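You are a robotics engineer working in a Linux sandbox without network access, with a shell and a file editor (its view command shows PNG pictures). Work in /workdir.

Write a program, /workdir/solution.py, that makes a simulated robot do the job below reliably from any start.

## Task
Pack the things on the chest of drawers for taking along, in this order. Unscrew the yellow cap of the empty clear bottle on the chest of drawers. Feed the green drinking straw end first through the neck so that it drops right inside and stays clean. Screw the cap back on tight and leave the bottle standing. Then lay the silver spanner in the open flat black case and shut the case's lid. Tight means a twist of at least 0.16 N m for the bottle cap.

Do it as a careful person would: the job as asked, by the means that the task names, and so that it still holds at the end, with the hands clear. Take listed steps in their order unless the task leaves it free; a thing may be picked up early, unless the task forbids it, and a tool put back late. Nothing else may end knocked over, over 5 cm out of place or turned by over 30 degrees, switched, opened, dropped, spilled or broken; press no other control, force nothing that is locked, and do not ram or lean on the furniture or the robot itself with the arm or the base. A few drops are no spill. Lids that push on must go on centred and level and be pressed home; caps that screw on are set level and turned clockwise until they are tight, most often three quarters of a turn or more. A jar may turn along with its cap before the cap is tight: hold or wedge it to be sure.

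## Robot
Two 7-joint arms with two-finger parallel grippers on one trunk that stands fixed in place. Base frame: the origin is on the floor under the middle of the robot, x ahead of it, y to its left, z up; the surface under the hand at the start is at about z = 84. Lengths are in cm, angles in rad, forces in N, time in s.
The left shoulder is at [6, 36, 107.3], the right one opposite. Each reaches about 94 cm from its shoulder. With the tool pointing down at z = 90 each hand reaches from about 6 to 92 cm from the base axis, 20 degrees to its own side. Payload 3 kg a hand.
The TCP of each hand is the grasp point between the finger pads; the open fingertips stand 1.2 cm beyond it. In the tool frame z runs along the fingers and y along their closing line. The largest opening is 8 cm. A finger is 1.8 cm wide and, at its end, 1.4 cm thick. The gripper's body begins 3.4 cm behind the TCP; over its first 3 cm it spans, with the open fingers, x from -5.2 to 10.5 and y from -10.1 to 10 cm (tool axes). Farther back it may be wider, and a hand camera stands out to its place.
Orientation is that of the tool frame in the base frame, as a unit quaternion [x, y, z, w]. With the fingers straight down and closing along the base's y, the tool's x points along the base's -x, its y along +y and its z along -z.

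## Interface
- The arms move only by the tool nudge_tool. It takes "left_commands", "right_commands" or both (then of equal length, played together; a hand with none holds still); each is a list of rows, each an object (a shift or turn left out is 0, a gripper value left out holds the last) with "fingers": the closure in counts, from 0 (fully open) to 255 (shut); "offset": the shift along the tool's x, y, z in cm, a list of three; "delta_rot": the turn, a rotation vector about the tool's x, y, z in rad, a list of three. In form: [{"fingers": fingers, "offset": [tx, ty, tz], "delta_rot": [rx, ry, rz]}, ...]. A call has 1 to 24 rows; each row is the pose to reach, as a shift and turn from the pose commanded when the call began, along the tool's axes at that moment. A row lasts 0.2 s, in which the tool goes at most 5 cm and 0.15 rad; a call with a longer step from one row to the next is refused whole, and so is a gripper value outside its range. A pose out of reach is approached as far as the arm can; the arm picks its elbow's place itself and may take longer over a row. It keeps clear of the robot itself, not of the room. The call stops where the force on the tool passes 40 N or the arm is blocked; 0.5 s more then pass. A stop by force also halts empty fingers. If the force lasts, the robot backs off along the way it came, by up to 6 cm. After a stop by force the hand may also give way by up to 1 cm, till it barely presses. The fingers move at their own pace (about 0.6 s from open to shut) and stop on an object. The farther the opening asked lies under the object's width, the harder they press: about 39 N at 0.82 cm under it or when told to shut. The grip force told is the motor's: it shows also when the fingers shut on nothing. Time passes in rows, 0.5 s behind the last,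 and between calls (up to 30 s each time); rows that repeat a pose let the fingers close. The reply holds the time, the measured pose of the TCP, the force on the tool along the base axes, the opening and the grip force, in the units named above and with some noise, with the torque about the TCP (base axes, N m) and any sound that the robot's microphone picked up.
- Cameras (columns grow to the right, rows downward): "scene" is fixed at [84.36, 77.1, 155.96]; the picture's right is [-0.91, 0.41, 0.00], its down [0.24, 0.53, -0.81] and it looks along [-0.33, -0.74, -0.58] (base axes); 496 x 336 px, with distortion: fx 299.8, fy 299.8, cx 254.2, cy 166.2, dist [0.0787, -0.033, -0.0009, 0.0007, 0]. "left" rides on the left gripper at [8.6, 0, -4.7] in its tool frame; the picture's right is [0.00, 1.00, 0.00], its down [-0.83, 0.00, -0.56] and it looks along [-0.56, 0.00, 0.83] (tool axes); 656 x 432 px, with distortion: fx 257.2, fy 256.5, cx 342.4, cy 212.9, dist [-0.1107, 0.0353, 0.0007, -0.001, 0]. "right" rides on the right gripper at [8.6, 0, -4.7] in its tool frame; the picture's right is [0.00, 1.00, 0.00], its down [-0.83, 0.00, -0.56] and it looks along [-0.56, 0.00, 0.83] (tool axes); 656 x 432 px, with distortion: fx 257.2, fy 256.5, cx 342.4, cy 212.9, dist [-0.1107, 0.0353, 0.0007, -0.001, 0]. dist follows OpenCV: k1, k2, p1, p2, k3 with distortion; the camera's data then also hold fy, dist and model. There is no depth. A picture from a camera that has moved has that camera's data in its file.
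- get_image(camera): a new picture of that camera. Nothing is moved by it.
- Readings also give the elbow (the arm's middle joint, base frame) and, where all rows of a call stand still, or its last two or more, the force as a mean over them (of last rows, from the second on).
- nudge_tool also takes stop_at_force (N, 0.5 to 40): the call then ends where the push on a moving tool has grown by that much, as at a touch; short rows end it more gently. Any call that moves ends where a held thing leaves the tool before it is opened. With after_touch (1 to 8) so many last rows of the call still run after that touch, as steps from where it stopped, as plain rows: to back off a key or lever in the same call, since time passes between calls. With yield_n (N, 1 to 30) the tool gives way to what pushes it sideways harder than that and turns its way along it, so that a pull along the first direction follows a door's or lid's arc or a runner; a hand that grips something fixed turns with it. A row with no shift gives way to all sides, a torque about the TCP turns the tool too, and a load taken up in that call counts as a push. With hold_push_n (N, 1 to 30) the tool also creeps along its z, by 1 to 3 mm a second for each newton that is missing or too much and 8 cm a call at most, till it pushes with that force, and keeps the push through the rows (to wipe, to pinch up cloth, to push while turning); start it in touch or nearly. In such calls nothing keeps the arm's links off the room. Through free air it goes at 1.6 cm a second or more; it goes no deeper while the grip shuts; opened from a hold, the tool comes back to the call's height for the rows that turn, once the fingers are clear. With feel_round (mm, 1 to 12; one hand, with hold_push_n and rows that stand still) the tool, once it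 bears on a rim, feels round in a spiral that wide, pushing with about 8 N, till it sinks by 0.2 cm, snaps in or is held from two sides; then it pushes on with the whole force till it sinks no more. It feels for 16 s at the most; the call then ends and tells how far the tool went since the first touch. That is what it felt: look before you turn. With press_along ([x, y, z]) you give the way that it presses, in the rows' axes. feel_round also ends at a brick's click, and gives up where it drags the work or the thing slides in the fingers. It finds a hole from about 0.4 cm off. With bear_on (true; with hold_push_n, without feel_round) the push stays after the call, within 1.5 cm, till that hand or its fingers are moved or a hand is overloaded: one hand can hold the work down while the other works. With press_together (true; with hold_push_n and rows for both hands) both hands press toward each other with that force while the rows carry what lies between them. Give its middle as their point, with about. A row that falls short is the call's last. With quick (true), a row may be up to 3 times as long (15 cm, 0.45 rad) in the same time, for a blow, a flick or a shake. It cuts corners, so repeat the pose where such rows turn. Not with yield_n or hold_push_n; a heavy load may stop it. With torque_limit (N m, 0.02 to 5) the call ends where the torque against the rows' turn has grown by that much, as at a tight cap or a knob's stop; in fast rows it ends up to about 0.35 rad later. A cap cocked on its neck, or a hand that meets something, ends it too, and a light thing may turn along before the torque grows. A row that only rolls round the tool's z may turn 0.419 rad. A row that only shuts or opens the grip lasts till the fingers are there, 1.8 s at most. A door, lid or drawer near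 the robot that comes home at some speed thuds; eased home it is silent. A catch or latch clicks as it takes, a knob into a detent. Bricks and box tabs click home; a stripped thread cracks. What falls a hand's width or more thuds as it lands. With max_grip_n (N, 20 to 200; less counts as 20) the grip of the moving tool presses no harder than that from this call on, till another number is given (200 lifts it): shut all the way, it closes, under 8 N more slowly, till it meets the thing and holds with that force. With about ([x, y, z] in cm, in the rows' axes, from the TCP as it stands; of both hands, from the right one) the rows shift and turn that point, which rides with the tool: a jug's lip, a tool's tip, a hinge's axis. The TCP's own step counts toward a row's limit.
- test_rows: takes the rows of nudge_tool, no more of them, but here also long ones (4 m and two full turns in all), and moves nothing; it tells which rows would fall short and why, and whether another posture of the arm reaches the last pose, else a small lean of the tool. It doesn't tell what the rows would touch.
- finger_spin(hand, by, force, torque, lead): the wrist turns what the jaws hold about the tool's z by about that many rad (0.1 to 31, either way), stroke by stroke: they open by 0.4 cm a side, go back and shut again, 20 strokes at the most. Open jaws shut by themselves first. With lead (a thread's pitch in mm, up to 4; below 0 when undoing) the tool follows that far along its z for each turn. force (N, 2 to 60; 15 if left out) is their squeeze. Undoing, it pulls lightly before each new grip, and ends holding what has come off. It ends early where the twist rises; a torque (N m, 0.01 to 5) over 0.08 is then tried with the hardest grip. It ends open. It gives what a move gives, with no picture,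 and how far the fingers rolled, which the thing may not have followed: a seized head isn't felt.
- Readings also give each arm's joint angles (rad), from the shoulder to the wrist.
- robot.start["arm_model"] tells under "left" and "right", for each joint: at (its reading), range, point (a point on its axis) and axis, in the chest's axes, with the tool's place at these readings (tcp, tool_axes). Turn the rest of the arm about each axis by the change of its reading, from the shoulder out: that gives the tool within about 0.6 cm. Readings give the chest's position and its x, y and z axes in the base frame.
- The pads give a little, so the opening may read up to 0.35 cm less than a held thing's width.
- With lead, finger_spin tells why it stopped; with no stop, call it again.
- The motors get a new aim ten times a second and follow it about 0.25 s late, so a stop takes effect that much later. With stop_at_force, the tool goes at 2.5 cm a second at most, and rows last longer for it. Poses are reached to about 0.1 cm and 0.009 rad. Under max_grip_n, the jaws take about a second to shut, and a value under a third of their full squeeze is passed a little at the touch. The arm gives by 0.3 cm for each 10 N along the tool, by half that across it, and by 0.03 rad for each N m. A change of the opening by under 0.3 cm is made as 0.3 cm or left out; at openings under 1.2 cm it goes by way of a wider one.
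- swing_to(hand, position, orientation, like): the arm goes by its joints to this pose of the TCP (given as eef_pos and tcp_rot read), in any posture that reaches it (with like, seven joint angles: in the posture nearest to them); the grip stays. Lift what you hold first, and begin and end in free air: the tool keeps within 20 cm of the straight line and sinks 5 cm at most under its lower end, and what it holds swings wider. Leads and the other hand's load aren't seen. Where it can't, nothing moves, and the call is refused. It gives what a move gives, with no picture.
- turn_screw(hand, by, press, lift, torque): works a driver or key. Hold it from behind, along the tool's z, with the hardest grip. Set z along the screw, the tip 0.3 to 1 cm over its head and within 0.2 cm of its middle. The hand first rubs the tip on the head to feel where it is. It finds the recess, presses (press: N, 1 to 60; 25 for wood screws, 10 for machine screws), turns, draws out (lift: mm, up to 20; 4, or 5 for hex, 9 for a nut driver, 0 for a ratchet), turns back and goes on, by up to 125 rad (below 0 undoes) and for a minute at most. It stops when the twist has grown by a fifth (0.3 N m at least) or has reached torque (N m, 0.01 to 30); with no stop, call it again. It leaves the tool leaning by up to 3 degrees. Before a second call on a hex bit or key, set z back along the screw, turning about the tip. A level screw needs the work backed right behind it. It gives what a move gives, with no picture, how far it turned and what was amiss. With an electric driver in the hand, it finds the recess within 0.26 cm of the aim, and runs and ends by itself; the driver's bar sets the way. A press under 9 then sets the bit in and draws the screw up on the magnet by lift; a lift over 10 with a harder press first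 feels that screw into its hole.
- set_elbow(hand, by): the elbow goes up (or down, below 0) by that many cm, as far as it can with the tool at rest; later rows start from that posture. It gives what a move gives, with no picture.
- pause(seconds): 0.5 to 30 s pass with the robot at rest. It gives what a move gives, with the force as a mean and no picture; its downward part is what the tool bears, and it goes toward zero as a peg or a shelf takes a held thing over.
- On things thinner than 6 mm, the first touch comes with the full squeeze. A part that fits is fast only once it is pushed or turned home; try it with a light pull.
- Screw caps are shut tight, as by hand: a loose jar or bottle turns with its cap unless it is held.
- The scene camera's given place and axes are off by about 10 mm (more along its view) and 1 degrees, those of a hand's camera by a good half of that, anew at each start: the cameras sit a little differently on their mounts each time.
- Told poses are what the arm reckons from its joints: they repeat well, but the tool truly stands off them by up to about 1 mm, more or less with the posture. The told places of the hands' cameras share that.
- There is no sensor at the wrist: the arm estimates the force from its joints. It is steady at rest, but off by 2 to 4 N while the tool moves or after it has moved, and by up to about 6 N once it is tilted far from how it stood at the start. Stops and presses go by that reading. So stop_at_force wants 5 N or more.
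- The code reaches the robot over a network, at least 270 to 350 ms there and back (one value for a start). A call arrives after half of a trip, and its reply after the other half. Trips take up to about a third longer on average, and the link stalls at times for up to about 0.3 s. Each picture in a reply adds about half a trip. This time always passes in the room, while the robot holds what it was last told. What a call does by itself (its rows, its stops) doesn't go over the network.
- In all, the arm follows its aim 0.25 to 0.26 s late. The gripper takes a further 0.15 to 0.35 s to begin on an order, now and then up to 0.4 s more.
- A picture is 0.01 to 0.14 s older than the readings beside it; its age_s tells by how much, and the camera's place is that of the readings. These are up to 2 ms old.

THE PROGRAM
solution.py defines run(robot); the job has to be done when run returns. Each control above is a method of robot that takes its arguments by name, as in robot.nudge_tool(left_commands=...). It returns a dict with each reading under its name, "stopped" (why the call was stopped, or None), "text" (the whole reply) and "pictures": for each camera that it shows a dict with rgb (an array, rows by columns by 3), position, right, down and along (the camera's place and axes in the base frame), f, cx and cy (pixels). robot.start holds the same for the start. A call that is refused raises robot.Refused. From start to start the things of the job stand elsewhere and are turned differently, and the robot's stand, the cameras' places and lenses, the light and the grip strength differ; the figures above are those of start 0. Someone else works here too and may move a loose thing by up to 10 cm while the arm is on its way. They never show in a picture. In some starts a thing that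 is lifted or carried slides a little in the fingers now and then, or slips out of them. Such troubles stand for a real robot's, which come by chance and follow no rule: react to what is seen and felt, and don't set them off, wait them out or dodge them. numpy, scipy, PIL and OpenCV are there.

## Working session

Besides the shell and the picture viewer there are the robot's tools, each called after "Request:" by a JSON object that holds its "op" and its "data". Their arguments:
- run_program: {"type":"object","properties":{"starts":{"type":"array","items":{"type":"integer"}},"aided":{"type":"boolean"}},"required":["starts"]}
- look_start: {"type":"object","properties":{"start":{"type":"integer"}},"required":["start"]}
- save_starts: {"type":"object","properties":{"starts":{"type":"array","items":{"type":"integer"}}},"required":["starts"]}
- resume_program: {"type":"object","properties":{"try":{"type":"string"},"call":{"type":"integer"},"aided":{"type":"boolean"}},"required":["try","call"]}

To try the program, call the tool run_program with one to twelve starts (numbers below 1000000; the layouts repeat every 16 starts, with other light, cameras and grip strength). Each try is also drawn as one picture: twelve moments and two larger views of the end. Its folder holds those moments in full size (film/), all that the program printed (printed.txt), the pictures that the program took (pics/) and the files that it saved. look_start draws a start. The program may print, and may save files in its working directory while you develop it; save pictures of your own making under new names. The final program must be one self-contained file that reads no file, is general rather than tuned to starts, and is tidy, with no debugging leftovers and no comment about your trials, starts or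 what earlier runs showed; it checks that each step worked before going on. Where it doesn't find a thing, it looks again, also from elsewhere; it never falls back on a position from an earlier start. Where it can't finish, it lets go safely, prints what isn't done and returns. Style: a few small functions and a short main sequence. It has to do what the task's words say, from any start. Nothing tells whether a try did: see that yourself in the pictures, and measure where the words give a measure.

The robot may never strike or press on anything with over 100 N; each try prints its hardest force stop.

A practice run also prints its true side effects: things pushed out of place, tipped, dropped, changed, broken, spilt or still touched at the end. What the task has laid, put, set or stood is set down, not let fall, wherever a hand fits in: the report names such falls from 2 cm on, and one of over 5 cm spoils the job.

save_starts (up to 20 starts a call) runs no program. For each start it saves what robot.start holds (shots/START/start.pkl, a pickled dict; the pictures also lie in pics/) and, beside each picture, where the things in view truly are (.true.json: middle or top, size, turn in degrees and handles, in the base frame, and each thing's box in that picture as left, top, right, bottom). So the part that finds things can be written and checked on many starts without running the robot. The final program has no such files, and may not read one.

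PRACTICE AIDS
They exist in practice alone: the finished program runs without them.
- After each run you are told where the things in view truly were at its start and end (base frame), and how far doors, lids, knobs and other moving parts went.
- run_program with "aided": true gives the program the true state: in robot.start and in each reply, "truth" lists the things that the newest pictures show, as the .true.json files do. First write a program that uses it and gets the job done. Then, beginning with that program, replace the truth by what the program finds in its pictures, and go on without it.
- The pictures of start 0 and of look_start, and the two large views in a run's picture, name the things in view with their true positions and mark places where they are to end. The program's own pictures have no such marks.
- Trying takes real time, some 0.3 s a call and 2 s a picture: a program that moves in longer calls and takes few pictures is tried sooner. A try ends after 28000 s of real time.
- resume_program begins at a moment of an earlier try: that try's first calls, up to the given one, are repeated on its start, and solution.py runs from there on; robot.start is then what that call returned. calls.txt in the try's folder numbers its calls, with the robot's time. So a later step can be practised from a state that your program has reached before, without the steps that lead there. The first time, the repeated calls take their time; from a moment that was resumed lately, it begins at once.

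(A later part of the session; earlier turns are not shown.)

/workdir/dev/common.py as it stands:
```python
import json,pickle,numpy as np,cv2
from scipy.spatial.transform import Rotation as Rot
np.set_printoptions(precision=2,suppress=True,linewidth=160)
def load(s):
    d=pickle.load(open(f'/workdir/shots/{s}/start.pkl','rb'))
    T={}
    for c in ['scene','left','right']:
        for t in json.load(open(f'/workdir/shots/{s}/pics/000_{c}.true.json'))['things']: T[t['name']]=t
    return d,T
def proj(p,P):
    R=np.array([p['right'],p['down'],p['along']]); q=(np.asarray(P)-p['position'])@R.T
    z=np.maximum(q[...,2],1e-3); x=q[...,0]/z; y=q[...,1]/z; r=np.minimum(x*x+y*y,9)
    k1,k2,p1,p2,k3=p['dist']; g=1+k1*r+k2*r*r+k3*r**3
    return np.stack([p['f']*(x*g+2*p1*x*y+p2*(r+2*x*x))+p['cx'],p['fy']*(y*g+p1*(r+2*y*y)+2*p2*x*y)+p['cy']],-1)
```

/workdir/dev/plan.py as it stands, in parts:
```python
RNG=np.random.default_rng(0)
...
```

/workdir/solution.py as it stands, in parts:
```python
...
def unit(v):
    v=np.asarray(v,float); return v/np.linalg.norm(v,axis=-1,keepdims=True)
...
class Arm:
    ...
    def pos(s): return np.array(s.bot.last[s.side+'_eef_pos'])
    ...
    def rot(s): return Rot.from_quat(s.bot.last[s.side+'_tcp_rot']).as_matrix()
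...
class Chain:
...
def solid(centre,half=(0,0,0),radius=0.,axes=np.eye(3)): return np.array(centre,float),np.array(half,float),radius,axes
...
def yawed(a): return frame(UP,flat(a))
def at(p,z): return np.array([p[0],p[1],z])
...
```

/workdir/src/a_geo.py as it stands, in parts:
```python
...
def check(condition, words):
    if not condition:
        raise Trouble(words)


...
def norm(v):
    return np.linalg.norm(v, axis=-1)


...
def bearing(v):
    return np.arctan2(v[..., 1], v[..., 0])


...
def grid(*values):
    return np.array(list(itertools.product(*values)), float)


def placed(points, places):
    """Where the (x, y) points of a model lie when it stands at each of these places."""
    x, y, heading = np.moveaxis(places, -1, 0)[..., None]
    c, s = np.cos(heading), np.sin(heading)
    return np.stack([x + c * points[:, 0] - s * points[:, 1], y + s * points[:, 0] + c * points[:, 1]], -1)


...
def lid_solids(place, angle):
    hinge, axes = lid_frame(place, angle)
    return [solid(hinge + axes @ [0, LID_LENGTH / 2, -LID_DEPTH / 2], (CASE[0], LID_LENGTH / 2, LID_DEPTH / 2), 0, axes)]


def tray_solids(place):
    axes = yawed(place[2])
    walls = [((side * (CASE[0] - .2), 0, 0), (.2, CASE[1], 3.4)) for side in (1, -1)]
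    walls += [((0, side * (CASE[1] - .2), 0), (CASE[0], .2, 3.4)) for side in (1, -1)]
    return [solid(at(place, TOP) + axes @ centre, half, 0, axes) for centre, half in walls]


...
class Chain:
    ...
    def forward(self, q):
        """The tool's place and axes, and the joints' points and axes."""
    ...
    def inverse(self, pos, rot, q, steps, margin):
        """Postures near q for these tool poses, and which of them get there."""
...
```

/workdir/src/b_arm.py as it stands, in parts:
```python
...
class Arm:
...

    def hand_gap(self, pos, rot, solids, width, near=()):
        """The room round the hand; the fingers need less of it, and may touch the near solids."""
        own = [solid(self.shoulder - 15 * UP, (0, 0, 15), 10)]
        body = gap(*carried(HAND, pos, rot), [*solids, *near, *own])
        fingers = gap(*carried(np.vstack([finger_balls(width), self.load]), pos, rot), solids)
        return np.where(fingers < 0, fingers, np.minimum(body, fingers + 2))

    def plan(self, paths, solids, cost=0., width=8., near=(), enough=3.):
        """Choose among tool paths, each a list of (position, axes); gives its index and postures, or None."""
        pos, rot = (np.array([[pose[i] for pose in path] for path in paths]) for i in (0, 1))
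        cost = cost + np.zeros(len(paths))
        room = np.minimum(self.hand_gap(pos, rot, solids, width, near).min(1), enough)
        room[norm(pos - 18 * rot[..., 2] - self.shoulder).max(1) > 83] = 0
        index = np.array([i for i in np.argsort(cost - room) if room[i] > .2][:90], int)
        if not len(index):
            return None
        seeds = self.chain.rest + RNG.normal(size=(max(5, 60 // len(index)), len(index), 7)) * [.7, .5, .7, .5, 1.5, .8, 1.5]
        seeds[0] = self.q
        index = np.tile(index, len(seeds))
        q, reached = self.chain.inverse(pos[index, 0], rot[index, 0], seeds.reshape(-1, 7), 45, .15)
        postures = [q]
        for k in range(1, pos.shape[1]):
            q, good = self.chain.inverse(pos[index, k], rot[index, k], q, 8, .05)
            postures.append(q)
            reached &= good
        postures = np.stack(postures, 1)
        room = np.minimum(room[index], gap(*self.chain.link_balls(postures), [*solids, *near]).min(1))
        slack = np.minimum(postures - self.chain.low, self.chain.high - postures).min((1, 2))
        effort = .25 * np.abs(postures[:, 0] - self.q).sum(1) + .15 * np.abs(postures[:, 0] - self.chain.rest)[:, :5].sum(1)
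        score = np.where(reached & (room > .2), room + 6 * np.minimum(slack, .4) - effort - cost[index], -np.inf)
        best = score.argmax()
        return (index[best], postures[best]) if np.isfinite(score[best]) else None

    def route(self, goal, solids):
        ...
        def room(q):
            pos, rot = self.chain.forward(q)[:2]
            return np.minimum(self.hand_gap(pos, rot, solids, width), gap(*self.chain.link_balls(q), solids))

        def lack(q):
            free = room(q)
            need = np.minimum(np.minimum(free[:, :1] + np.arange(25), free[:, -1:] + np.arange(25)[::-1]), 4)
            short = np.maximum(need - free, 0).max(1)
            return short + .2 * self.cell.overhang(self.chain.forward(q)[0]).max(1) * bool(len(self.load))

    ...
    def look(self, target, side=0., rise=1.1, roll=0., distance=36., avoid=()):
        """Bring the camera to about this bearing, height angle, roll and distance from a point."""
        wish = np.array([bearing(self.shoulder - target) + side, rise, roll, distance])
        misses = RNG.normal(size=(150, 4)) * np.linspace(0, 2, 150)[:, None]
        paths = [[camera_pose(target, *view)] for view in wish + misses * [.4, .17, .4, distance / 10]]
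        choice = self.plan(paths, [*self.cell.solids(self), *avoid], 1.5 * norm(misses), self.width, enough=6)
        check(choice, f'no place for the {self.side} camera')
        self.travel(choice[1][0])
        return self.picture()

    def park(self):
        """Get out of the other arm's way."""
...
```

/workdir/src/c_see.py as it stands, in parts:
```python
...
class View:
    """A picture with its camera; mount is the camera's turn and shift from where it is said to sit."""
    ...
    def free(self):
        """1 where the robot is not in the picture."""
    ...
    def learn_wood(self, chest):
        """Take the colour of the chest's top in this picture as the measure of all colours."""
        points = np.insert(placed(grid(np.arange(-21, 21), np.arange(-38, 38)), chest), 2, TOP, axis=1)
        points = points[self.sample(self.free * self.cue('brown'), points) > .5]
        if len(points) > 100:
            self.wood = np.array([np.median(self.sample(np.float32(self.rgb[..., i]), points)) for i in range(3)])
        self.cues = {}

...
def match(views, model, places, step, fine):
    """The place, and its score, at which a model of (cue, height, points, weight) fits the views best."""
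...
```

```bash
cd /workdir; cat > src/d_cell.py <<'E'


# ---------------------------------------------------------------- the work place

class Cell:
    """The robot, its latest readings, and the places where the things were last seen."""

    def __init__(self, robot):
        self.robot, self.read = robot, dict(robot.start)
        self.arms = self.left, self.right = Arm(self, 'left'), Arm(self, 'right')
        self.mounts = {'left': self.left.mount, 'right': self.right.mount, 'scene': np.zeros(6)}
        self.places, self.lid = {}, LID_OPEN

    def call(self, control, **arguments):
        reply = getattr(self.robot, control)(**arguments)
        self.read.update(reply)
        return reply

    def view(self, camera, reply):
        balls = [np.concatenate(parts) for parts in zip(*(arm.balls(arm.q) for arm in self.arms))]
        view = View(reply['pictures'][camera], self.mounts[camera], balls)
        if 'chest' in self.places:
            view.learn_wood(self.places['chest'])
        return view

    def picture(self, camera):
        return self.view(camera, self.call('get_image', camera=camera))

    def things(self, *skip):
        shapes = {'chest': chest_solids, 'fan': fan_solids, 'bottle': bottle_solids,
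                  'case': lambda place: tray_solids(place) + lid_solids(place, self.lid)}
        return [part for name, shape in shapes.items() if name in self.places and name not in skip
                for part in shape(self.places[name])]

    def solids(self, arm, *skip):
        other = self.other(arm)
        return self.things(*skip) + TRUNK + other.solids(other.q)

    def other(self, arm):
        return self.right if arm is self.left else self.left

    def overhang(self, points, margin=4.):
        """How far points lie outside the chest's top, less a margin."""
        chest = self.places['chest']
        local = (points[..., :2] - chest[:2]) @ yawed(chest[2])[:2, :2]
        return norm(np.maximum(np.abs(local) - CHEST + margin, 0))

    def anywhere(self, spacing, headings):
        """Places all over the chest's top."""
        local = grid(np.arange(2 - CHEST[0], CHEST[0], spacing), np.arange(2 - CHEST[1], CHEST[1], spacing), headings)
        return np.c_[placed(local, self.places['chest']), local[:, 2]]


SURVEY = [(0, .75, 0, 38), (.8, .95, 0, 38), (0, 1.4, .8, 42), (0, 1.15, 0, 33), (0, 1.4, -.8, 42), (-.8, .95, 0, 38)]


def find_furniture(cell, views):
    places = grid(range(10, 101, 4), range(-70, 71, 4), np.radians(range(-96, 97, 6)))
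    chest, score = match(views, CHEST_MODEL, places, (2, 2, .05), .6)
    check(score > 2, 'the chest of drawers is not in view')
    cell.places['chest'] = chest
    for view in views:
        view.learn_wood(chest)
    cell.places['fan'] = match(views, FAN_MODEL, cell.anywhere(2, [chest[2]]), (1, 1, 0), .6)[0]


def survey(cell):
    """Look over the chest with each hand, set its camera right, and find the things."""
    first = {camera: cell.view(camera, cell.robot.start) for camera in cell.mounts}
    find_furniture(cell, list(first.values()))
    chest, views = cell.places['chest'], []
    low = [solid(at(chest, TOP), (*CHEST, 24), 0, yawed(chest[2]))]
    for arm in (cell.right, cell.left):
        target = at(chest, TOP) + 10 * unit(at(arm.shoulder - chest, 0))
        own = [first[arm.side]] + [arm.look(target, *wish, avoid=low) for wish in SURVEY]
        arm.mount[:], doubt = calibrate(own)
        print(arm.side, arm.mount.round(3), doubt)
        arm.park()
        views += own
    find_furniture(cell, views)
    return views
E
cat > dev/dbg.py <<'E'


# ================================================================ debugging add-on
import pickle, time as _time
np.set_printoptions(precision=2, suppress=True, linewidth=200)
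LOG, TRUTH = [], {}
_call, _view = Cell.call, Cell.view
def _dcall(self, control, **a):
    try: r = _call(self, control, **a)
    except self.robot.Refused as e:
        open('trace.txt', 'a').write(f'REFUSED {control} {str(e)[:200]}\n'); raise
    if control == 'get_image':
        for t in r.get('truth', []): TRUTH[t['name'] + ('/top' if 'top' in t else '')] = dict(t, t=r['t'])
    side = a.get('hand') or ('left' if 'left_commands' in a or a.get('camera') == 'left' else 'right')
    import sys; f = sys._getframe(1); names = []
    while f and f.f_code.co_name != 'run': names.append(f.f_code.co_name); f = f.f_back
    extra = {k: v for k, v in r.items() if not k.startswith(('left', 'right', 'chest')) and k not in ('t', 'text', 'pictures', 'truth') and v}
    opts = {k: v for k, v in a.items() if k not in ('hand', 'position', 'orientation', 'like') and 'commands' not in k}
    self.n = getattr(self, 'n', 0) + 1
    open('trace.txt', 'a').write(f"{self.n} t{r['t']} {'<'.join(n for n in names if n[0] != '<')[:60]} {side[0].upper()} {opts or ''} {r[side + '_eef_pos']} F{r[side + '_wrist_force']} w{r[side + '_width']} g{r[side + '_grip_force']} {extra or ''}"
        + (f" dq{np.abs(np.array(a['like']) - r[side + '_joint angles']).max():.2f}" if 'like' in a else '') + (f' pic{len(LOG)}' if control == 'get_image' else '') + '\n')
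    return r
def _dview(self, camera, reply):
    v = _view(self, camera, reply)
    import sys; f = sys._getframe(1); names = []
    while f and f.f_code.co_name != 'run': names.append(f.f_code.co_name); f = f.f_back
    for t in reply.get('truth', []): TRUTH[t['name'] + ('/top' if 'top' in t else '')] = dict(t, t=reply['t'])
    LOG.append(dict(cam=camera, tag='<'.join(n for n in names[1:] if n[0] != '<' and n != 'picture')[:40], pic=reply['pictures'][camera], balls=v.robot_balls, mount=v.mount.copy(),
                    truth=dict(TRUTH), places=dict(self.places), lid=self.lid, read={k: x for k, x in self.read.items() if k not in ('pictures', 'truth', 'text')}))
    pickle.dump(LOG[-1], open('log.pkls', 'ab'))
    LOG[-1] = None
    return v
Cell.call, Cell.view = _dcall, _dview
E
cat > dev/build.sh <<'E'
#!/bin/bash
# build.sh [extra files...] : solution.py = src parts + extras
cd /workdir; cat src/*.py "$@" > solution.py; python -c "import ast;ast.parse(open('solution.py').read())"; wc -l solution.py
E
chmod +x dev/build.sh
cat > dev/x_survey.py <<'E'
def run(robot):
    cell = Cell(robot); t = _time.time()
    survey(cell); print(cell.places, cell.read['t'], _time.time() - t)
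E
cat > dev/fake.py <<'E'
"""Kinematic stand-in for the robot, for checking the planner offline."""
import sys; sys.path.insert(0,'/workdir/dev')
from common import load
import numpy as np
from scipy.spatial.transform import Rotation as Rot
class Fake:
    class Refused(Exception): pass
    def __init__(s,n,Chain):
        s.start,s.T=load(n); s.ch={k:Chain(s.start['arm_model'][k],np.array(s.start['chest position'])) for k in('left','right')}
        s.q={k:np.array(s.start[k+'_joint angles']) for k in s.ch}; s.w={k:8. for k in s.ch}; s.t=0; s.swings=0; s.hook=None
    def reply(s,**kw):
        r=dict(t=round(s.t,1),stopped=None,text='',pictures=s.start['pictures'])
        for k in s.ch:
            p,R=s.ch[k].forward(s.q[k])[:2]
            r.update({k+'_eef_pos':p.round(2).tolist(),k+'_tcp_rot':Rot.from_matrix(R).as_quat().tolist(),k+'_joint angles':s.q[k].tolist(),k+'_width':s.w[k],k+'_grip_force':0,k+'_wrist_force':[0,0,0]})
        r.update(kw); return r
    def get_image(s,camera): s.t+=.5; return s.reply()
    def swing_to(s,hand,position,orientation,like): s.q[hand]=np.array(like); s.t+=2.2; s.swings+=1; return s.reply()
    def nudge_tool(s,left_commands=None,right_commands=None,**kw):
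        k='left' if left_commands else 'right'; rows=left_commands or right_commands; p,R=s.ch[k].forward(s.q[k])[:2]
        for row in rows:
            q,ok=s.ch[k].inverse(p+R@np.array(row.get('offset',[0,0,0])),R@Rot.from_rotvec(row.get('delta_rot',[0,0,0])).as_matrix(),s.q[k][None],10,.02)
            if not ok[0]: print('      (row short)',k,p.round())
            s.q[k]=q[0]; s.t+=.2
            if 'fingers' in row: s.w[k]=8*(1-row['fingers']/255)
        s.t+=.8; return s.reply()
E
cat > dev/t_survey.py <<'E'
import sys,time; sys.path.insert(0,'/workdir/dev')
import glob; exec(''.join(open(f).read() for f in sorted(glob.glob('/workdir/src/*.py'))))
from fake import Fake
np.set_printoptions(precision=2,suppress=True,linewidth=200)
calibrate=lambda v:(np.zeros(6),0)
_look=Arm.look
def look(s,target,*a,**k):
    q=s.q; v=_look(s,target,*a,**k); e=s.pos+s.rot@[8.6,0,-4.7]-target
    print('   ',s.side,a,'->',round((bearing(e)-bearing(s.shoulder-target)+np.pi)%(2*np.pi)-np.pi,1),np.arcsin(e[2]/norm(e)).round(2),norm(e).round(),s.pos.round(),'q',s.q,'dq',np.abs(s.q-q).max().round(1),s.cell.robot.swings); return v
Arm.look=look
_ff=find_furniture
def find_furniture(c,v):
    if 'chest' not in c.places: _ff(c,v)
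for n in map(int,sys.argv[1:]):
    t=time.time(); r=Fake(n,Chain); c=Cell(r); survey(c); print(n,time.time()-t,r.t,r.swings,c.left.pos,c.right.pos)
E
python dev/t_survey.py 0 7 13
```

```text
    right (0, 0.75, 0, 38) -> 0.5 1.01 43.0 [ 59.  -9. 116.] q [ 0.35  0.14  0.14  1.67 -0.02  1.38 -0.59] dq 0.9 3
    right (0.8, 0.95, 0, 38) -> 0.9 1.03 40.0 [ 65.  -8. 113.] q [ 0.36  0.28  0.12  1.54 -0.1   1.31 -1.1 ] dq 0.5 4
    right (0, 1.4, 0.8, 42) -> 0.3 1.21 41.0 [ 62.  -2. 115.] q [ 0.47  0.56  0.05  1.03  0.09  1.82 -0.02] dq 1.1 5
    right (0, 1.15, 0, 33) -> 0.2 1.24 37.0 [ 62.   1. 112.] q [ 0.29  0.67  0.54  1.   -0.37  1.81 -0.13] dq 0.5 6
    right (0, 1.4, -0.8, 42) -> 0.1 1.1 43.0 [ 51.  -2. 115.] q [ 0.1  -0.22  0.64  2.21 -0.69  0.83 -0.94] dq 1.2 9
    right (-0.8, 0.95, 0, 38) -> -0.4 1.0 40.0 [ 53.   2. 113.] q [-0.02  0.15  0.71  1.79 -0.01  1.22  0.67] dq 1.6 12
right [0. 0. 0. 0. 0. 0.] 0
    left (0, 0.75, 0, 38) -> -0.3 0.73 39.0 [ 49.  26. 108.] q [ 0.34 -0.43 -0.15  2.55  0.17  0.83 -0.4 ] dq 1.1 14
    left (0.8, 0.95, 0, 38) -> 1.0 1.03 40.0 [ 54.   6. 113.] q [0.26 0.07 0.29 1.81 0.   1.33 1.08] dq 1.5 15
    left (0, 1.4, 0.8, 42) -> 0.0 1.4 42.0 [ 61.  12. 117.] q [ 0.35  0.36  0.26  1.32 -0.44  1.82 -0.55] dq 1.6 16
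    left (0, 1.15, 0, 33) -> 0.3 1.12 39.0 [ 55.  14. 113.] q [ 0.24  0.03  0.19  1.84 -0.01  1.42  0.26] dq 0.8 17
    left (0, 1.4, -0.8, 42) -> 0.0 1.4 42.0 [ 63.  18. 117.] q [0.06 0.35 0.16 1.33 0.32 1.78 0.63] dq 0.5 18
    left (-0.8, 0.95, 0, 38) -> -0.7 1.04 40.0 [ 59.  24. 113.] q [ 0.03 -0.01  0.18  1.9   0.02  1.35 -0.71] dq 1.3 19
left [0. 0. 0. 0. 0. 0.] 0
0 4.351462364196777 50.000000000000014 20 [ 20.  60. 138.] [ 20. -40. 138.]
    right (0, 0.75, 0, 38) -> -0.2 0.82 40.0 [ 33.  34. 110.] q [ 1.02  0.55  0.23  1.27 -0.03  1.15  0.37] dq 0.6 1
    right (0.8, 0.95, 0, 38) -> 0.6 0.92 45.0 [ 43.  31. 115.] q [ 0.84  0.46  0.33  1.39 -0.41  0.94 -1.14] dq 1.5 4
    right (0, 1.4, 0.8, 42) -> -0.7 1.38 38.0 [ 37.  43. 112.] q [ 0.68  0.82  0.79  1.2  -0.66  0.64 -3.27] dq 2.1 7Traceback (most recent call last):
  File "/workdir/dev/t_survey.py", line 15, in <module>
    t=time.time(); r=Fake(n,Chain); c=Cell(r); survey(c); print(n,time.time()-t,r.t,r.swings,c.left.pos,c.right.pos)
                                               ~~~~~~^^^
  File "<string>", line 665, in survey
  File "/workdir/dev/t_survey.py", line 8, in look
    q=s.q; v=_look(s,target,*a,**k); e=s.pos+s.rot@[8.6,0,-4.7]-target
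             ~~~~~^^^^^^^^^^^^^^^^^
  File "<string>", line 377, in look
  File "<string>", line 33, in check
Trouble: no place for the right camera
```

```bash
cd /workdir; python - <<'E'
s=open('src/b_arm.py').read()
s=s.replace("""        room[norm(pos - 18 * rot[..., 2] - self.shoulder).max(1) > 83] = 0
        index = np.array([i for i in np.argsort(cost - room) if room[i] > .2][:90], int)""",
"""        usable = (room > .2) & self.reaches(pos, rot).all(1)
        index = np.array([i for i in np.argsort(cost - room) if usable[i]][:90], int)""")
s=s.replace("""    def hand_gap(self""","""    def reaches(self, pos, rot):
        local = np.einsum('...i,...ij->...j', self.shoulder - pos, rot)
        return np.hypot(local[..., 2] + 21, norm(local[..., :2]) - 8.8) < 71.3

    def hand_gap(self""")
s=s.replace("1.5 * norm(misses), self.width, enough=6)","2.5 * norm(misses), self.width, enough=4)")
s=s.replace("misses = RNG.normal(size=(150, 4)) * np.linspace(0, 2, 150)[:, None]","misses = RNG.normal(size=(300, 4)) * np.linspace(0, 2.5, 300)[:, None]")
open('src/b_arm.py','w').write(s)
s=open('src/d_cell.py').read()
s=s.replace("""'bottle': bottle_solids,
""","""'bottle': bottle_solids,
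                  'unseen': lambda place: [solid(at(place, TOP), (*CHEST, 23), 0, yawed(place[2]))],
""")
s=s.replace("""    chest, views = cell.places['chest'], []
    low = [solid(at(chest, TOP), (*CHEST, 24), 0, yawed(chest[2]))]
""","""    chest = cell.places['unseen'] = cell.places['chest']
    views = []
""")
s=s.replace("""        target = at(chest, TOP) + 10 * unit(at(arm.shoulder - chest, 0))
""","""        away = at(chest - arm.shoulder, 0)
        target = at(arm.shoulder, TOP) + min(norm(away) - 8, 80) * unit(away)
""").replace(", avoid=low)",")")
open('src/d_cell.py','w').write(s)
E
python dev/t_survey.py 7 13; python dev/t_survey.py 0 1 2 3 4 5 6 8 9 10 11 12 14 15 | grep -v '^ \|^left\|^right'
```

```text
    right (0, 0.75, 0, 38) -> 0.0 0.81 38.0 [ 31.  22. 108.] q [ 0.75  0.17  0.44  1.89 -0.07  0.94  0.02] dq 0.9 3
    right (0.8, 0.95, 0, 38) -> 0.8 0.95 38.0 [ 42.  26. 110.] q [ 0.72  0.56  0.45  1.24 -0.22  1.37 -0.83] dq 0.8 6
    right (0, 1.4, 0.8, 42) -> -0.3 1.32 41.0 [ 36.  31. 116.] q [0.71 0.78 0.63 0.84 0.06 1.59 1.18] dq 2.0 7
    right (0, 1.15, 0, 33) -> -0.1 1.13 38.0 [ 35.  29. 112.] q [ 0.64  0.67  0.67  1.14 -0.07  1.49  0.63] dq 0.5 8
    right (0, 1.4, -0.8, 42) -> 0.4 1.29 39.0 [ 32.  31. 113.] q [ 0.8   0.54  0.71  1.36 -0.9   1.35 -1.03] dq 1.7 11
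    right (-0.8, 0.95, 0, 38) -> -0.8 0.94 38.0 [ 24.  33. 110.] q [ 0.91  0.59  0.61  1.25 -0.37  1.39  1.09] dq 2.1 14
right [0. 0. 0. 0. 0. 0.] 0
    left (0, 0.75, 0, 38) -> 0.1 0.93 38.0 [ 27.  48. 110.] q [-0.41 -1.12 -0.06  2.84 -0.07  1.37  0.15] dq 0.7 18
    left (0.8, 0.95, 0, 38) -> 0.8 0.95 38.0 [ 36.  42. 110.] q [-0.1  -0.84 -0.08  2.71 -0.09  1.26  1.21] dq 1.1 19
    left (0, 1.4, 0.8, 42) -> 0.0 1.4 42.0 [ 38.  51. 117.] q [-0.03 -0.43 -0.18  2.22 -0.37  1.73 -0.4 ] dq 1.6 20
    left (0, 1.15, 0, 33) -> 0.1 1.22 35.0 [ 35.  52. 110.] q [-0.2  -0.56 -0.26  2.48 -0.14  1.46  0.15] dq 0.5 21
    left (0, 1.4, -0.8, 42) -> 0.0 1.4 42.0 [ 35.  57. 117.] q [-0.19 -0.5  -0.52  2.24  0.15  1.64  0.67] dq 0.5 22
    left (-0.8, 0.95, 0, 38) -> -0.8 0.95 38.0 [ 26.  59. 110.] q [-0.08 -1.05 -0.62  2.68 -0.52  1.42 -0.61] dq 1.3 23
left [0. 0. 0. 0. 0. 0.] 0
7 6.5287322998046875 58.800000000000026 24 [ 20.  60. 128.] [ 20. -60. 138.]
    right (0, 0.75, 0, 38) -> 0.0 0.8 39.0 [ 58. -10. 109.] q [ 0.24  0.01  0.22  2.06  0.03  0.89 -0.  ] dq 0.7 3
    right (0.8, 0.95, 0, 38) -> 0.8 0.95 38.0 [ 70. -14. 110.] q [ 0.17  0.4   0.18  1.45 -0.05  1.28 -0.91] dq 0.9 6
    right (0, 1.4, 0.8, 42) -> -0.2 1.27 43.0 [ 68.  -7. 117.] q [0.26 0.4  0.04 1.32 0.49 1.46 0.91] dq 1.8 7
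    right (0, 1.15, 0, 33) -> 0.0 1.15 34.0 [ 69.  -4. 109.] q [ 0.05  0.82  0.79  0.96 -0.52  1.71  0.18] dq 1.0 10
    right (0, 1.4, -0.8, 42) -> 0.7 1.05 40.0 [ 69. -12. 114.] q [-0.07  0.34  0.57  1.54 -0.37  1.24 -0.93] dq 1.1 13
    right (-0.8, 0.95, 0, 38) -> -0.7 0.99 37.0 [ 63.   1. 110.] q [-0.38  1.37  1.88  1.49 -1.36  1.76  1.62] dq 2.6 16
right [0. 0. 0. 0. 0. 0.] 0
    left (0, 0.75, 0, 38) -> -0.1 0.73 39.0 [ 57.  15. 107.] q [ 0.43 -0.1  -0.05  2.25  0.03  0.74 -0.21] dq 0.9 20
    left (0.8, 0.95, 0, 38) -> 0.8 0.95 38.0 [ 62.   0. 110.] q [ 0.51  0.33  0.08  1.55 -0.05  1.25  0.97] dq 1.2 23
    left (0, 1.4, 0.8, 42) -> -0.1 1.32 43.0 [ 68.   5. 118.] q [ 0.51  0.72  0.17  0.74 -0.52  1.89 -0.7 ] dq 1.7 24
    left (0, 1.15, 0, 33) -> -0.1 1.15 35.0 [ 68.   8. 110.] q [ 0.27  0.56  0.22  1.18 -0.14  1.58 -0.03] dq 0.7 25
    left (0, 1.4, -0.8, 42) -> -0.1 1.3 41.0 [ 71.  11. 116.] q [0.15 0.74 0.18 0.77 0.3  1.85 0.66] dq 0.7 26
    left (-0.8, 0.95, 0, 38) -> -0.8 0.95 38.0 [ 70.  18. 110.] q [ 0.22  0.33  0.06  1.55 -0.    1.25 -0.95] dq 1.6 27
left [0. 0. 0. 0. 0. 0.] 0
13 8.024715662002563 67.60000000000004 28 [ 20.  60. 138.] [ 20. -60. 138.]
0 5.728612661361694 54.40000000000002 22 [ 20.  60. 138.] [ 20. -40. 138.]
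1 5.784945487976074 54.40000000000002 22 [ 20.  60. 138.] [ 20. -50. 138.]
2 8.27488112449646 67.60000000000004 28 [ 20.  60. 138.] [ 20. -60. 138.]
3 7.245139122009277 63.20000000000003 26 [ 20.  60. 138.] [ 20. -50. 138.]
4 7.270051717758179 63.20000000000003 26 [ 20.  60. 138.] [ 20. -40. 138.]
5 7.338328123092651 63.20000000000003 26 [ 20.  60. 138.] [ 20. -40. 138.]
6 7.484582901000977 63.20000000000003 26 [ 20.  60. 138.] [ 20. -50. 138.]
8 5.678001880645752 54.40000000000002 22 [ 20.  60. 138.] [ 20. -50. 138.]
9 8.086437702178955 67.60000000000004 28 [ 20.  60. 138.] [ 20. -50. 138.]
10 8.093468189239502 67.60000000000004 28 [ 20.  60. 138.] [ 20. -60. 138.]
11 5.824051141738892 54.40000000000002 22 [ 20.  60. 138.] [ 20. -50. 138.]
12 4.157782554626465 45.60000000000001 18 [ 20.  60. 138.] [ 20. -60. 138.]
14 4.940938711166382 50.000000000000014 20 [ 20.  60. 138.] [ 20. -40. 138.]
15 6.697508096694946 58.800000000000026 24 [ 20.  60. 138.] [ 20. -40. 138.]
```

```bash
cd /workdir; python - <<'E'
s=open('src/b_arm.py').read()
s=s.replace("""            need = np.minimum(np.minimum(free[:, :1] + np.arange(25), free[:, -1:] + np.arange(25)[::-1]), 4)
""","""            need = np.minimum(free[:, :1] + 5 * norm(q - start), free[:, -1:] + 5 * norm(q - goal)).clip(max=3.5)
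""")
open('src/b_arm.py','w').write(s)
E
python dev/t_survey.py 2 9 13 | grep -v '^ \|^left\|^right'; dev/build.sh dev/dbg.py dev/x_survey.py
```

```text
2 4.883611679077148 50.000000000000014 20 [ 20.  60. 138.] [ 20. -60. 138.]
9 4.936509609222412 50.000000000000014 20 [ 20.  60. 138.] [ 20. -50. 138.]
13 7.2985899448394775 63.20000000000003 26 [ 20.  60. 138.] [ 20. -60. 138.]
713 solution.py
```

Request:
{"op": "run_program", "data": {"starts": [1,7,10,13], "aided": true}}

```text
start 1: the program crashed; ended at 4 s after 2 calls; force stops 0; side effects: none; picture: runs/013_start1/film.png
truly, at the start (base frame, cm): empty bottle middle [83.2, -7.7, 95.2], turned -27.0 degrees; drinking straw middle [77.6, 21.0, 84.3], turned 135.0 degrees; spare bottle top [83.2, -7.7, 84.4], turned -27.0 degrees; spanner middle [41.7, -4.8, 84.3], turned -120.0 degrees; tool case top [58.3, -17.0, 84.4], turned -40.0 degrees; tool case lid middle [65.0, -9.1, 92.8], turned to 115.0 degrees (shut 0.0, open 115.0)
truly, at the end (base frame, cm): empty bottle middle [83.2, -7.7, 95.2], turned -27.0 degrees; drinking straw middle [77.6, 21.0, 84.3], turned 135.0 degrees; spare bottle top [83.2, -7.7, 84.4], turned -27.0 degrees; spanner middle [41.7, -4.8, 84.3], turned -120.0 degrees; tool case top [58.3, -17.0, 84.4], turned -40.0 degrees; tool case lid middle [65.0, -9.1, 92.8], turned to 115.0 degrees (shut 0.0, open 115.0); tool case middle [58.3, -17.0, 85.7], turned -40.0 degrees; bottle cap middle [83.2, -7.7, 106.0], turned -27.0 degrees; desk fan plug middle [98.8, -5.5, 104.0], turned -135.0 degrees
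truly, parts that move: tool case lid turns from 0 (shut) to 115 (open) degrees: 115 at the start, 115 to 115 on the way, 115 at the end
Traceback (most recent call last):
  File "solution.py", line 713, in run
    survey(cell); print(cell.places, cell.read['t'], _time.time() - t)
    ~~~~~~^^^^^^
  File "solution.py", line 671, in survey
    own = [first[arm.side]] + [arm.look(target, *wish) for wish in SURVEY]
                               ~~~~~~~~^^^^^^^^^^^^^^^
  File "solution.py", line 383, in look
    return self.picture()
           ~~~~~~~~~~~~^^
  File "solution.py", line 373, in picture
    return self.cell.picture(self.side)
           ~~~~~~~~~~~~~~~~~^^^^^^^^^^^
  File "solution.py", line 621, in picture
    return self.view(camera, self.call('get_image', camera=camera))
                             ~~~~~~~~~^^^^^^^^^^^^^^^^^^^^^^^^^^^^
  File "solution.py", line 690, in _dcall
    for t in r.get('truth', []): TRUTH[t['name'] + ('/top' if 'top' in t else '')] = dict(t, t=r['t'])
                                                                                               ~^^^^^
KeyError: 't'

start 7: the program crashed; ended at 3 s after 2 calls; force stops 0; side effects: none; picture: runs/013_start7/film.png
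truly, at the start (base frame, cm): empty bottle middle [62.5, 58.1, 95.2], turned 162.0 degrees; drinking straw middle [35.0, 69.7, 84.3], turned 180.0 degrees; spare bottle top [62.5, 58.1, 84.4], turned 162.0 degrees; spanner middle [33.2, 38.8, 84.3], turned 118.0 degrees; tool case top [55.4, 34.4, 84.4], turned -82.0 degrees; tool case lid middle [65.6, 35.9, 92.8], turned to 115.0 degrees (shut 0.0, open 115.0); bottle cap middle [62.5, 58.1, 106.0], turned 162.0 degrees; desk fan vanes middle [46.4, 83.3, 110.5], turned to 0.0 degrees (shut 0.0, open 180.0)
truly, at the end (base frame, cm): empty bottle middle [62.5, 58.1, 95.2], turned 162.0 degrees; drinking straw middle [35.0, 69.7, 84.3], turned 180.0 degrees; spare bottle top [62.5, 58.1, 84.4], turned 162.0 degrees; spanner middle [33.2, 38.8, 84.3], turned 118.0 degrees; tool case top [55.4, 34.4, 84.4], turned -82.0 degrees; tool case lid middle [65.6, 35.9, 92.8], turned to 115.0 degrees (shut 0.0, open 115.0); tool case middle [55.4, 34.4, 85.7], turned -82.0 degrees; bottle cap middle [62.5, 58.1, 106.0], turned 162.0 degrees; desk fan vanes middle [46.4, 83.3, 110.5], turned to 0.0 degrees (shut 0.0, open 180.0)
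truly, parts that move: tool case lid turns from 0 (shut) to 115 (open) degrees: 115 at the start, 115 to 115 on the way, 115 at the end; desk fan vanes turns from 0 (shut) to 180 (open) degrees: 0 at the start, 0 to 0 on the way, 0 at the end
Traceback (most recent call last):
  File "solution.py", line 713, in run
    survey(cell); print(cell.places, cell.read['t'], _time.time() - t)
    ~~~~~~^^^^^^
  File "solution.py", line 671, in survey
    own = [first[arm.side]] + [arm.look(target, *wish) for wish in SURVEY]
                               ~~~~~~~~^^^^^^^^^^^^^^^
  File "solution.py", line 383, in look
    return self.picture()
           ~~~~~~~~~~~~^^
  File "solution.py", line 373, in picture
    return self.cell.picture(self.side)
           ~~~~~~~~~~~~~~~~~^^^^^^^^^^^
  File "solution.py", line 621, in picture
    return self.view(camera, self.call('get_image', camera=camera))
                             ~~~~~~~~~^^^^^^^^^^^^^^^^^^^^^^^^^^^^
  File "solution.py", line 690, in _dcall
    for t in r.get('truth', []): TRUTH[t['name'] + ('/top' if 'top' in t else '')] = dict(t, t=r['t'])
                                                                                               ~^^^^^
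KeyError: 't'

start 10: the program crashed; ended at 3 s after 2 calls; force stops 0; side effects: none; picture: runs/013_start10/film.png
truly, at the start (base frame, cm): empty bottle middle [63.6, 7.8, 95.2], turned -29.0 degrees; drinking straw middle [81.1, 17.5, 84.3], turned 135.0 degrees; spare bottle top [63.6, 7.8, 84.4], turned -29.0 degrees; spanner middle [75.4, -3.1, 84.3], turned -35.0 degrees; tool case top [69.6, -19.0, 84.4], turned -86.0 degrees; tool case lid middle [80.0, -18.2, 92.8], turned to 115.0 degrees (shut 0.0, open 115.0); bottle cap middle [63.6, 7.8, 106.0], turned -29.0 degrees
truly, at the end (base frame, cm): empty bottle middle [63.6, 7.8, 95.2], turned -29.0 degrees; drinking straw middle [81.1, 17.5, 84.3], turned 135.0 degrees; spare bottle top [63.6, 7.8, 84.4], turned -29.0 degrees; spanner middle [75.4, -3.1, 84.3], turned -35.0 degrees; tool case top [69.6, -19.0, 84.4], turned -86.0 degrees; tool case lid middle [80.0, -18.2, 92.8], turned to 115.0 degrees (shut 0.0, open 115.0); bottle cap middle [63.6, 7.8, 106.0], turned -29.0 degrees; tool case middle [69.6, -19.0, 85.7], turned -86.0 degrees
truly, parts that move: tool case lid turns from 0 (shut) to 115 (open) degrees: 115 at the start, 115 to 115 on the way, 115 at the end
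Traceback (most recent call last):
  File "solution.py", line 713, in run
    survey(cell); print(cell.places, cell.read['t'], _time.time() - t)
    ~~~~~~^^^^^^
  File "solution.py", line 671, in survey
    own = [first[arm.side]] + [arm.look(target, *wish) for wish in SURVEY]
                               ~~~~~~~~^^^^^^^^^^^^^^^
  File "solution.py", line 383, in look
    return self.picture()
           ~~~~~~~~~~~~^^
  File "solution.py", line 373, in picture
    return self.cell.picture(self.side)
           ~~~~~~~~~~~~~~~~~^^^^^^^^^^^
  File "solution.py", line 621, in picture
    return self.view(camera, self.call('get_image', camera=camera))
                             ~~~~~~~~~^^^^^^^^^^^^^^^^^^^^^^^^^^^^
  File "solution.py", line 690, in _dcall
    for t in r.get('truth', []): TRUTH[t['name'] + ('/top' if 'top' in t else '')] = dict(t, t=r['t'])
                                                                                               ~^^^^^
KeyError: 't'

start 13: the program crashed; ended at 3 s after 2 calls; force stops 0; side effects: none; picture: runs/013_start13/film.png
truly, at the start (base frame, cm): empty bottle middle [82.0, -7.1, 95.2], turned -55.0 degrees; drinking straw middle [81.1, 17.5, 84.3], turned 135.0 degrees; spare bottle top [82.0, -7.1, 84.4], turned -55.0 degrees; spanner middle [65.3, -3.9, 84.3], turned -74.0 degrees; tool case top [63.3, -25.5, 84.4], turned 155.0 degrees; tool case lid middle [59.0, -34.9, 92.8], turned to 115.0 degrees (shut 0.0, open 115.0); bottle cap middle [82.0, -7.1, 106.0], turned -55.0 degrees; tool case middle [63.3, -25.5, 85.7], turned 155.0 degrees
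truly, at the end (base frame, cm): empty bottle middle [82.0, -7.1, 95.2], turned -55.0 degrees; drinking straw middle [81.1, 17.5, 84.3], turned 135.0 degrees; spare bottle top [82.0, -7.1, 84.4], turned -55.0 degrees; spanner middle [65.3, -3.9, 84.3], turned -74.0 degrees; tool case top [63.3, -25.5, 84.4], turned 155.0 degrees; tool case lid middle [59.0, -34.9, 92.8], turned to 115.0 degrees (shut 0.0, open 115.0); bottle cap middle [82.0, -7.1, 106.0], turned -55.0 degrees; tool case middle [63.3, -25.5, 85.7], turned 155.0 degrees; desk fan plug middle [102.3, -9.0, 104.0], turned -135.0 degrees; top chest drawer middle [77.4, 7.4, 71.4], slid to 0.0 (shut 0.0, open 34.3)
truly, parts that move: tool case lid turns from 0 (shut) to 115 (open) degrees: 115 at the start, 115 to 115 on the way, 115 at the end; top chest drawer slides from 0 (shut) to 343 (open) mm: 0 at the start, 0 to 0 on the way, 0 at the end
Traceback (most recent call last):
  File "solution.py", line 713, in run
    survey(cell); print(cell.places, cell.read['t'], _time.time() - t)
    ~~~~~~^^^^^^
  File "solution.py", line 671, in survey
    own = [first[arm.side]] + [arm.look(target, *wish) for wish in SURVEY]
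                               ~~~~~~~~^^^^^^^^^^^^^^^
  File "solution.py", line 383, in look
    return self.picture()
           ~~~~~~~~~~~~^^
  File "solution.py", line 373, in picture
    return self.cell.picture(self.side)
           ~~~~~~~~~~~~~~~~~^^^^^^^^^^^
  File "solution.py", line 621, in picture
    return self.view(camera, self.call('get_image', camera=camera))
                             ~~~~~~~~~^^^^^^^^^^^^^^^^^^^^^^^^^^^^
  File "solution.py", line 690, in _dcall
    for t in r.get('truth', []): TRUTH[t['name'] + ('/top' if 'top' in t else '')] = dict(t, t=r['t'])
                                                                                               ~^^^^^
KeyError: 't'
```

```bash
cd /workdir; ls runs; cat runs/013*/trace.txt | cut -c1-220
```

```text
002_start0
003_start0
004_start0
005_start0
006_start0
007_start0
008_start0
009_start0
010_start0
011_start0
012_start0
013_start1
013_start10
013_start13
013_start7
1 t2.8 swing<travel<look<survey R  [54.95, -8.28, 108.43] F[-0.7, -0.1, 2.0] w8.0 g0.1  dq0.01
1 t2.5 swing<travel<look<survey R  [53.87, -6.67, 110.33] F[1.5, -0.5, -0.6] w8.0 g0.1  dq0.14
1 t2.4 swing<travel<look<survey R  [59.54, -9.55, 108.42] F[1.6, -0.1, -0.3] w8.0 g0.0  dq0.02
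1 t2.7 swing<travel<look<survey R  [30.68, 22.03, 108.44] F[-0.2, -1.0, 1.5] w8.0 g0.1  dq0.00
```

```bash
cd /workdir; python - <<'E'
s=open('dev/dbg.py').read()
s=s.replace("""    if control == 'get_image':
        for t in r.get('truth', []): TRUTH[t['name'] + ('/top' if 'top' in t else '')] = dict(t, t=r['t'])
""","")
s=s.replace("    self.n = getattr(self, 'n', 0) + 1\n","    self.n = getattr(self, 'n', 0) + 1; reply, r = r, self.read\n").replace("+ '\\n')\n    return r","+ '\\n')\n    return reply")
s=s.replace("t=reply['t']","t=self.read['t']")
open('dev/dbg.py','w').write(s)
E
cat > dev/t_dbg.py <<'E'
import sys,os; sys.path.insert(0,'/workdir/dev'); os.makedirs('/tmp/w',exist_ok=True); os.chdir('/tmp/w'); os.system('rm -f trace.txt log.pkls')
exec(open('/workdir/solution.py').read())
from fake import Fake
calibrate=lambda v:(np.zeros(6),0)
Fake.get_image=lambda s,camera:dict(pictures=s.start['pictures'],text='')
_ff=find_furniture
def find_furniture(c,v):
    if 'chest' not in c.places: _ff(c,v)
run(Fake(0,Chain)); os.system('tail -3 trace.txt')
E
dev/build.sh dev/dbg.py dev/x_survey.py; python dev/t_dbg.py; rm -rf runs/013*
```

```text
711 solution.py
32 t46.2 swing<travel<look<survey L  [60.98, 25.19, 110.45] F[0, 0, 0] w8.0 g0  dq0.00
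33 t46.2 picture<picture<look<survey L {'camera': 'left'} [60.98, 25.19, 110.45] F[0, 0, 0] w8.0 g0  pic14
34 t48.4 swing<travel<park<survey L  [20.0, 60.0, 138.0] F[0, 0, 0] w8.0 g0  dq0.00
right [0. 0. 0. 0. 0. 0.] 0
left [0. 0. 0. 0. 0. 0.] 0
{'chest': array([73.71, 10.02, -0.79]), 'fan': array([93.08, 24.08, -0.79]), 'unseen': array([73.71, 10.02, -0.79])} 48.4 5.779615163803101
```

Request:
{"op": "run_program", "data": {"starts": [1,7,10,13], "aided": true}}

```text
start 1: the program ran to its end; ended at 64 s after 34 calls; force stops 0; side effects: none; picture: runs/014_start1/film.png
truly, at the start (base frame, cm): empty bottle middle [83.2, -7.7, 95.2], turned -27.0 degrees; drinking straw middle [77.6, 21.0, 84.3], turned 135.0 degrees; spare bottle top [83.2, -7.7, 84.4], turned -27.0 degrees; spanner middle [41.7, -4.8, 84.3], turned -120.0 degrees; tool case top [58.3, -17.0, 84.4], turned -40.0 degrees; tool case lid middle [65.0, -9.1, 92.8], turned to 115.0 degrees (shut 0.0, open 115.0)
truly, at the end (base frame, cm): empty bottle middle [83.2, -7.7, 95.2], turned -27.0 degrees; drinking straw middle [77.6, 21.0, 84.3], turned 135.0 degrees; spare bottle top [83.2, -7.7, 84.4], turned -27.0 degrees; spanner middle [41.7, -4.8, 84.3], turned -120.0 degrees; tool case top [58.3, -17.0, 84.4], turned -40.0 degrees; tool case lid middle [65.0, -9.1, 92.8], turned to 115.0 degrees (shut 0.0, open 115.0)
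truly, parts that move: tool case lid turns from 0 (shut) to 115 (open) degrees: 115 at the start, 115 to 115 on the way, 115 at the end; desk fan vanes turns from 0 (shut) to 180 (open) degrees: 0 at the start, 0 to 0 on the way, 0 at the end; top chest drawer slides from 0 (shut) to 343 (open) mm: 0 at the start, 0 to 0 on the way, 0 at the end; desk fan speed dial turns from 0 (shut) to 120 (open) degrees: 0 at the start, 0 to 0 on the way, 0 at the end
right [-0.01 -0.    0.01  0.2   0.01 -0.66] 0.10376603483912905
left [ 0.   -0.    0.   -0.01 -0.01  0.37] 0.15198009439415822
{'chest': array([77.85,  6.27, -0.79]), 'fan': array([96.56, 20.86, -0.79]), 'unseen': array([76.31,  4.71, -0.81])} 63.5 67.93616199493408

start 7: the program ran to its end; ended at 56 s after 30 calls; force stops 0; side effects: none; picture: runs/014_start7/film.png
truly, at the start (base frame, cm): empty bottle middle [62.5, 58.1, 95.2], turned 162.0 degrees; drinking straw middle [35.0, 69.7, 84.3], turned 180.0 degrees; spare bottle top [62.5, 58.1, 84.4], turned 162.0 degrees; spanner middle [33.2, 38.8, 84.3], turned 118.0 degrees; tool case top [55.4, 34.4, 84.4], turned -82.0 degrees; tool case lid middle [65.6, 35.9, 92.8], turned to 115.0 degrees (shut 0.0, open 115.0); bottle cap middle [62.5, 58.1, 106.0], turned 162.0 degrees; desk fan vanes middle [46.4, 83.3, 110.5], turned to 0.0 degrees (shut 0.0, open 180.0)
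truly, at the end (base frame, cm): empty bottle middle [62.5, 58.1, 95.2], turned 162.0 degrees; drinking straw middle [35.0, 69.7, 84.3], turned 180.0 degrees; spare bottle top [62.5, 58.1, 84.4], turned 162.0 degrees; spanner middle [33.2, 38.8, 84.3], turned 118.0 degrees; tool case top [55.4, 34.4, 84.4], turned -82.0 degrees; tool case lid middle [65.6, 35.9, 92.8], turned to 115.0 degrees (shut 0.0, open 115.0); desk fan vanes middle [46.4, 83.3, 110.5], turned to 0.0 degrees (shut 0.0, open 180.0)
truly, parts that move: tool case lid turns from 0 (shut) to 115 (open) degrees: 115 at the start, 115 to 115 on the way, 115 at the end; desk fan vanes turns from 0 (shut) to 180 (open) degrees: 0 at the start, 0 to 0 on the way, 0 at the end; desk fan speed dial turns from 0 (shut) to 120 (open) degrees: 0 at the start, 0 to 0 on the way, 0 at the end; top chest drawer slides from 0 (shut) to 343 (open) mm: 0 at the start, 0 to 0 on the way, 0 at the end
right [-0.02 -0.01 -0.01 -0.19  0.07  0.04] 0.059436575351456696
left [-0.   -0.    0.   -0.05 -0.18 -0.1 ] 0.1271245290361372
{'chest': array([45.53, 59.24, -0.  ]), 'fan': array([48.64, 82.53, -0.  ]), 'unseen': array([45.58, 59.4 , -0.  ])} 55.5 59.74424147605896

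start 10: the program ran to its end; ended at 53 s after 30 calls; force stops 0; side effects: none; picture: runs/014_start10/film.png
truly, at the start (base frame, cm): empty bottle middle [63.6, 7.8, 95.2], turned -29.0 degrees; drinking straw middle [81.1, 17.5, 84.3], turned 135.0 degrees; spare bottle top [63.6, 7.8, 84.4], turned -29.0 degrees; spanner middle [75.4, -3.1, 84.3], turned -35.0 degrees; tool case top [69.6, -19.0, 84.4], turned -86.0 degrees; tool case lid middle [80.0, -18.2, 92.8], turned to 115.0 degrees (shut 0.0, open 115.0); bottle cap middle [63.6, 7.8, 106.0], turned -29.0 degrees
truly, at the end (base frame, cm): empty bottle middle [63.6, 7.8, 95.2], turned -29.0 degrees; drinking straw middle [81.1, 17.5, 84.3], turned 135.0 degrees; spare bottle top [63.6, 7.8, 84.4], turned -29.0 degrees; spanner middle [75.4, -3.1, 84.3], turned -35.0 degrees; tool case top [69.6, -19.0, 84.4], turned -86.0 degrees; tool case lid middle [80.0, -18.2, 92.8], turned to 115.0 degrees (shut 0.0, open 115.0)
truly, parts that move: tool case lid turns from 0 (shut) to 115 (open) degrees: 115 at the start, 115 to 115 on the way, 115 at the end; desk fan vanes turns from 0 (shut) to 180 (open) degrees: 0 at the start, 0 to 0 on the way, 0 at the end; top chest drawer slides from 0 (shut) to 343 (open) mm: 0 at the start, 0 to 0 on the way, 0 at the end; desk fan speed dial turns from 0 (shut) to 120 (open) degrees: 0 at the start, 0 to 0 on the way, 0 at the end
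right [ 0.01  0.   -0.01  0.62 -0.14  0.16] 0.17789909666874823
left [-0.01  0.01  0.    0.19  0.29 -0.59] 0.16396606733417504
{'chest': array([81.51,  2.75, -0.79]), 'fan': array([99.67, 16.84, -0.79]), 'unseen': array([78.89,  0.35, -0.77])} 52.8 56.67304491996765

start 13: the program ran to its end; ended at 66 s after 36 calls; force stops 0; side effects: none; picture: runs/014_start13/film.png
truly, at the start (base frame, cm): empty bottle middle [82.0, -7.1, 95.2], turned -55.0 degrees; drinking straw middle [81.1, 17.5, 84.3], turned 135.0 degrees; spare bottle top [82.0, -7.1, 84.4], turned -55.0 degrees; spanner middle [65.3, -3.9, 84.3], turned -74.0 degrees; tool case top [63.3, -25.5, 84.4], turned 155.0 degrees; tool case lid middle [59.0, -34.9, 92.8], turned to 115.0 degrees (shut 0.0, open 115.0); bottle cap middle [82.0, -7.1, 106.0], turned -55.0 degrees; tool case middle [63.3, -25.5, 85.7], turned 155.0 degrees
truly, at the end (base frame, cm): empty bottle middle [82.0, -7.1, 95.2], turned -55.0 degrees; drinking straw middle [81.1, 17.5, 84.3], turned 135.0 degrees; spare bottle top [82.0, -7.1, 84.4], turned -55.0 degrees; spanner middle [65.3, -3.9, 84.3], turned -74.0 degrees; tool case top [63.3, -25.5, 84.4], turned 155.0 degrees; tool case lid middle [59.0, -34.9, 92.8], turned to 115.0 degrees (shut 0.0, open 115.0)
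truly, parts that move: tool case lid turns from 0 (shut) to 115 (open) degrees: 115 at the start, 115 to 115 on the way, 115 at the end; top chest drawer slides from 0 (shut) to 343 (open) mm: 0 at the start, 0 to 0 on the way, 0 at the end; desk fan vanes turns from 0 (shut) to 180 (open) degrees: 0 at the start, 0 to 0 on the way, 0 at the end; desk fan speed dial turns from 0 (shut) to 120 (open) degrees: 0 at the start, 0 to 0 on the way, 0 at the end
right [-0.01 -0.   -0.    0.51  0.34  0.58] 0.08089144584027022
left [ 0.01  0.    0.    0.72 -0.51 -0.69] 0.1546168236696385
{'chest': array([81.5 ,  2.6 , -0.78]), 'fan': array([100.17,  17.13,  -0.78]), 'unseen': array([81.59,  2.18, -0.8 ])} 65.5 70.07100343704224
```

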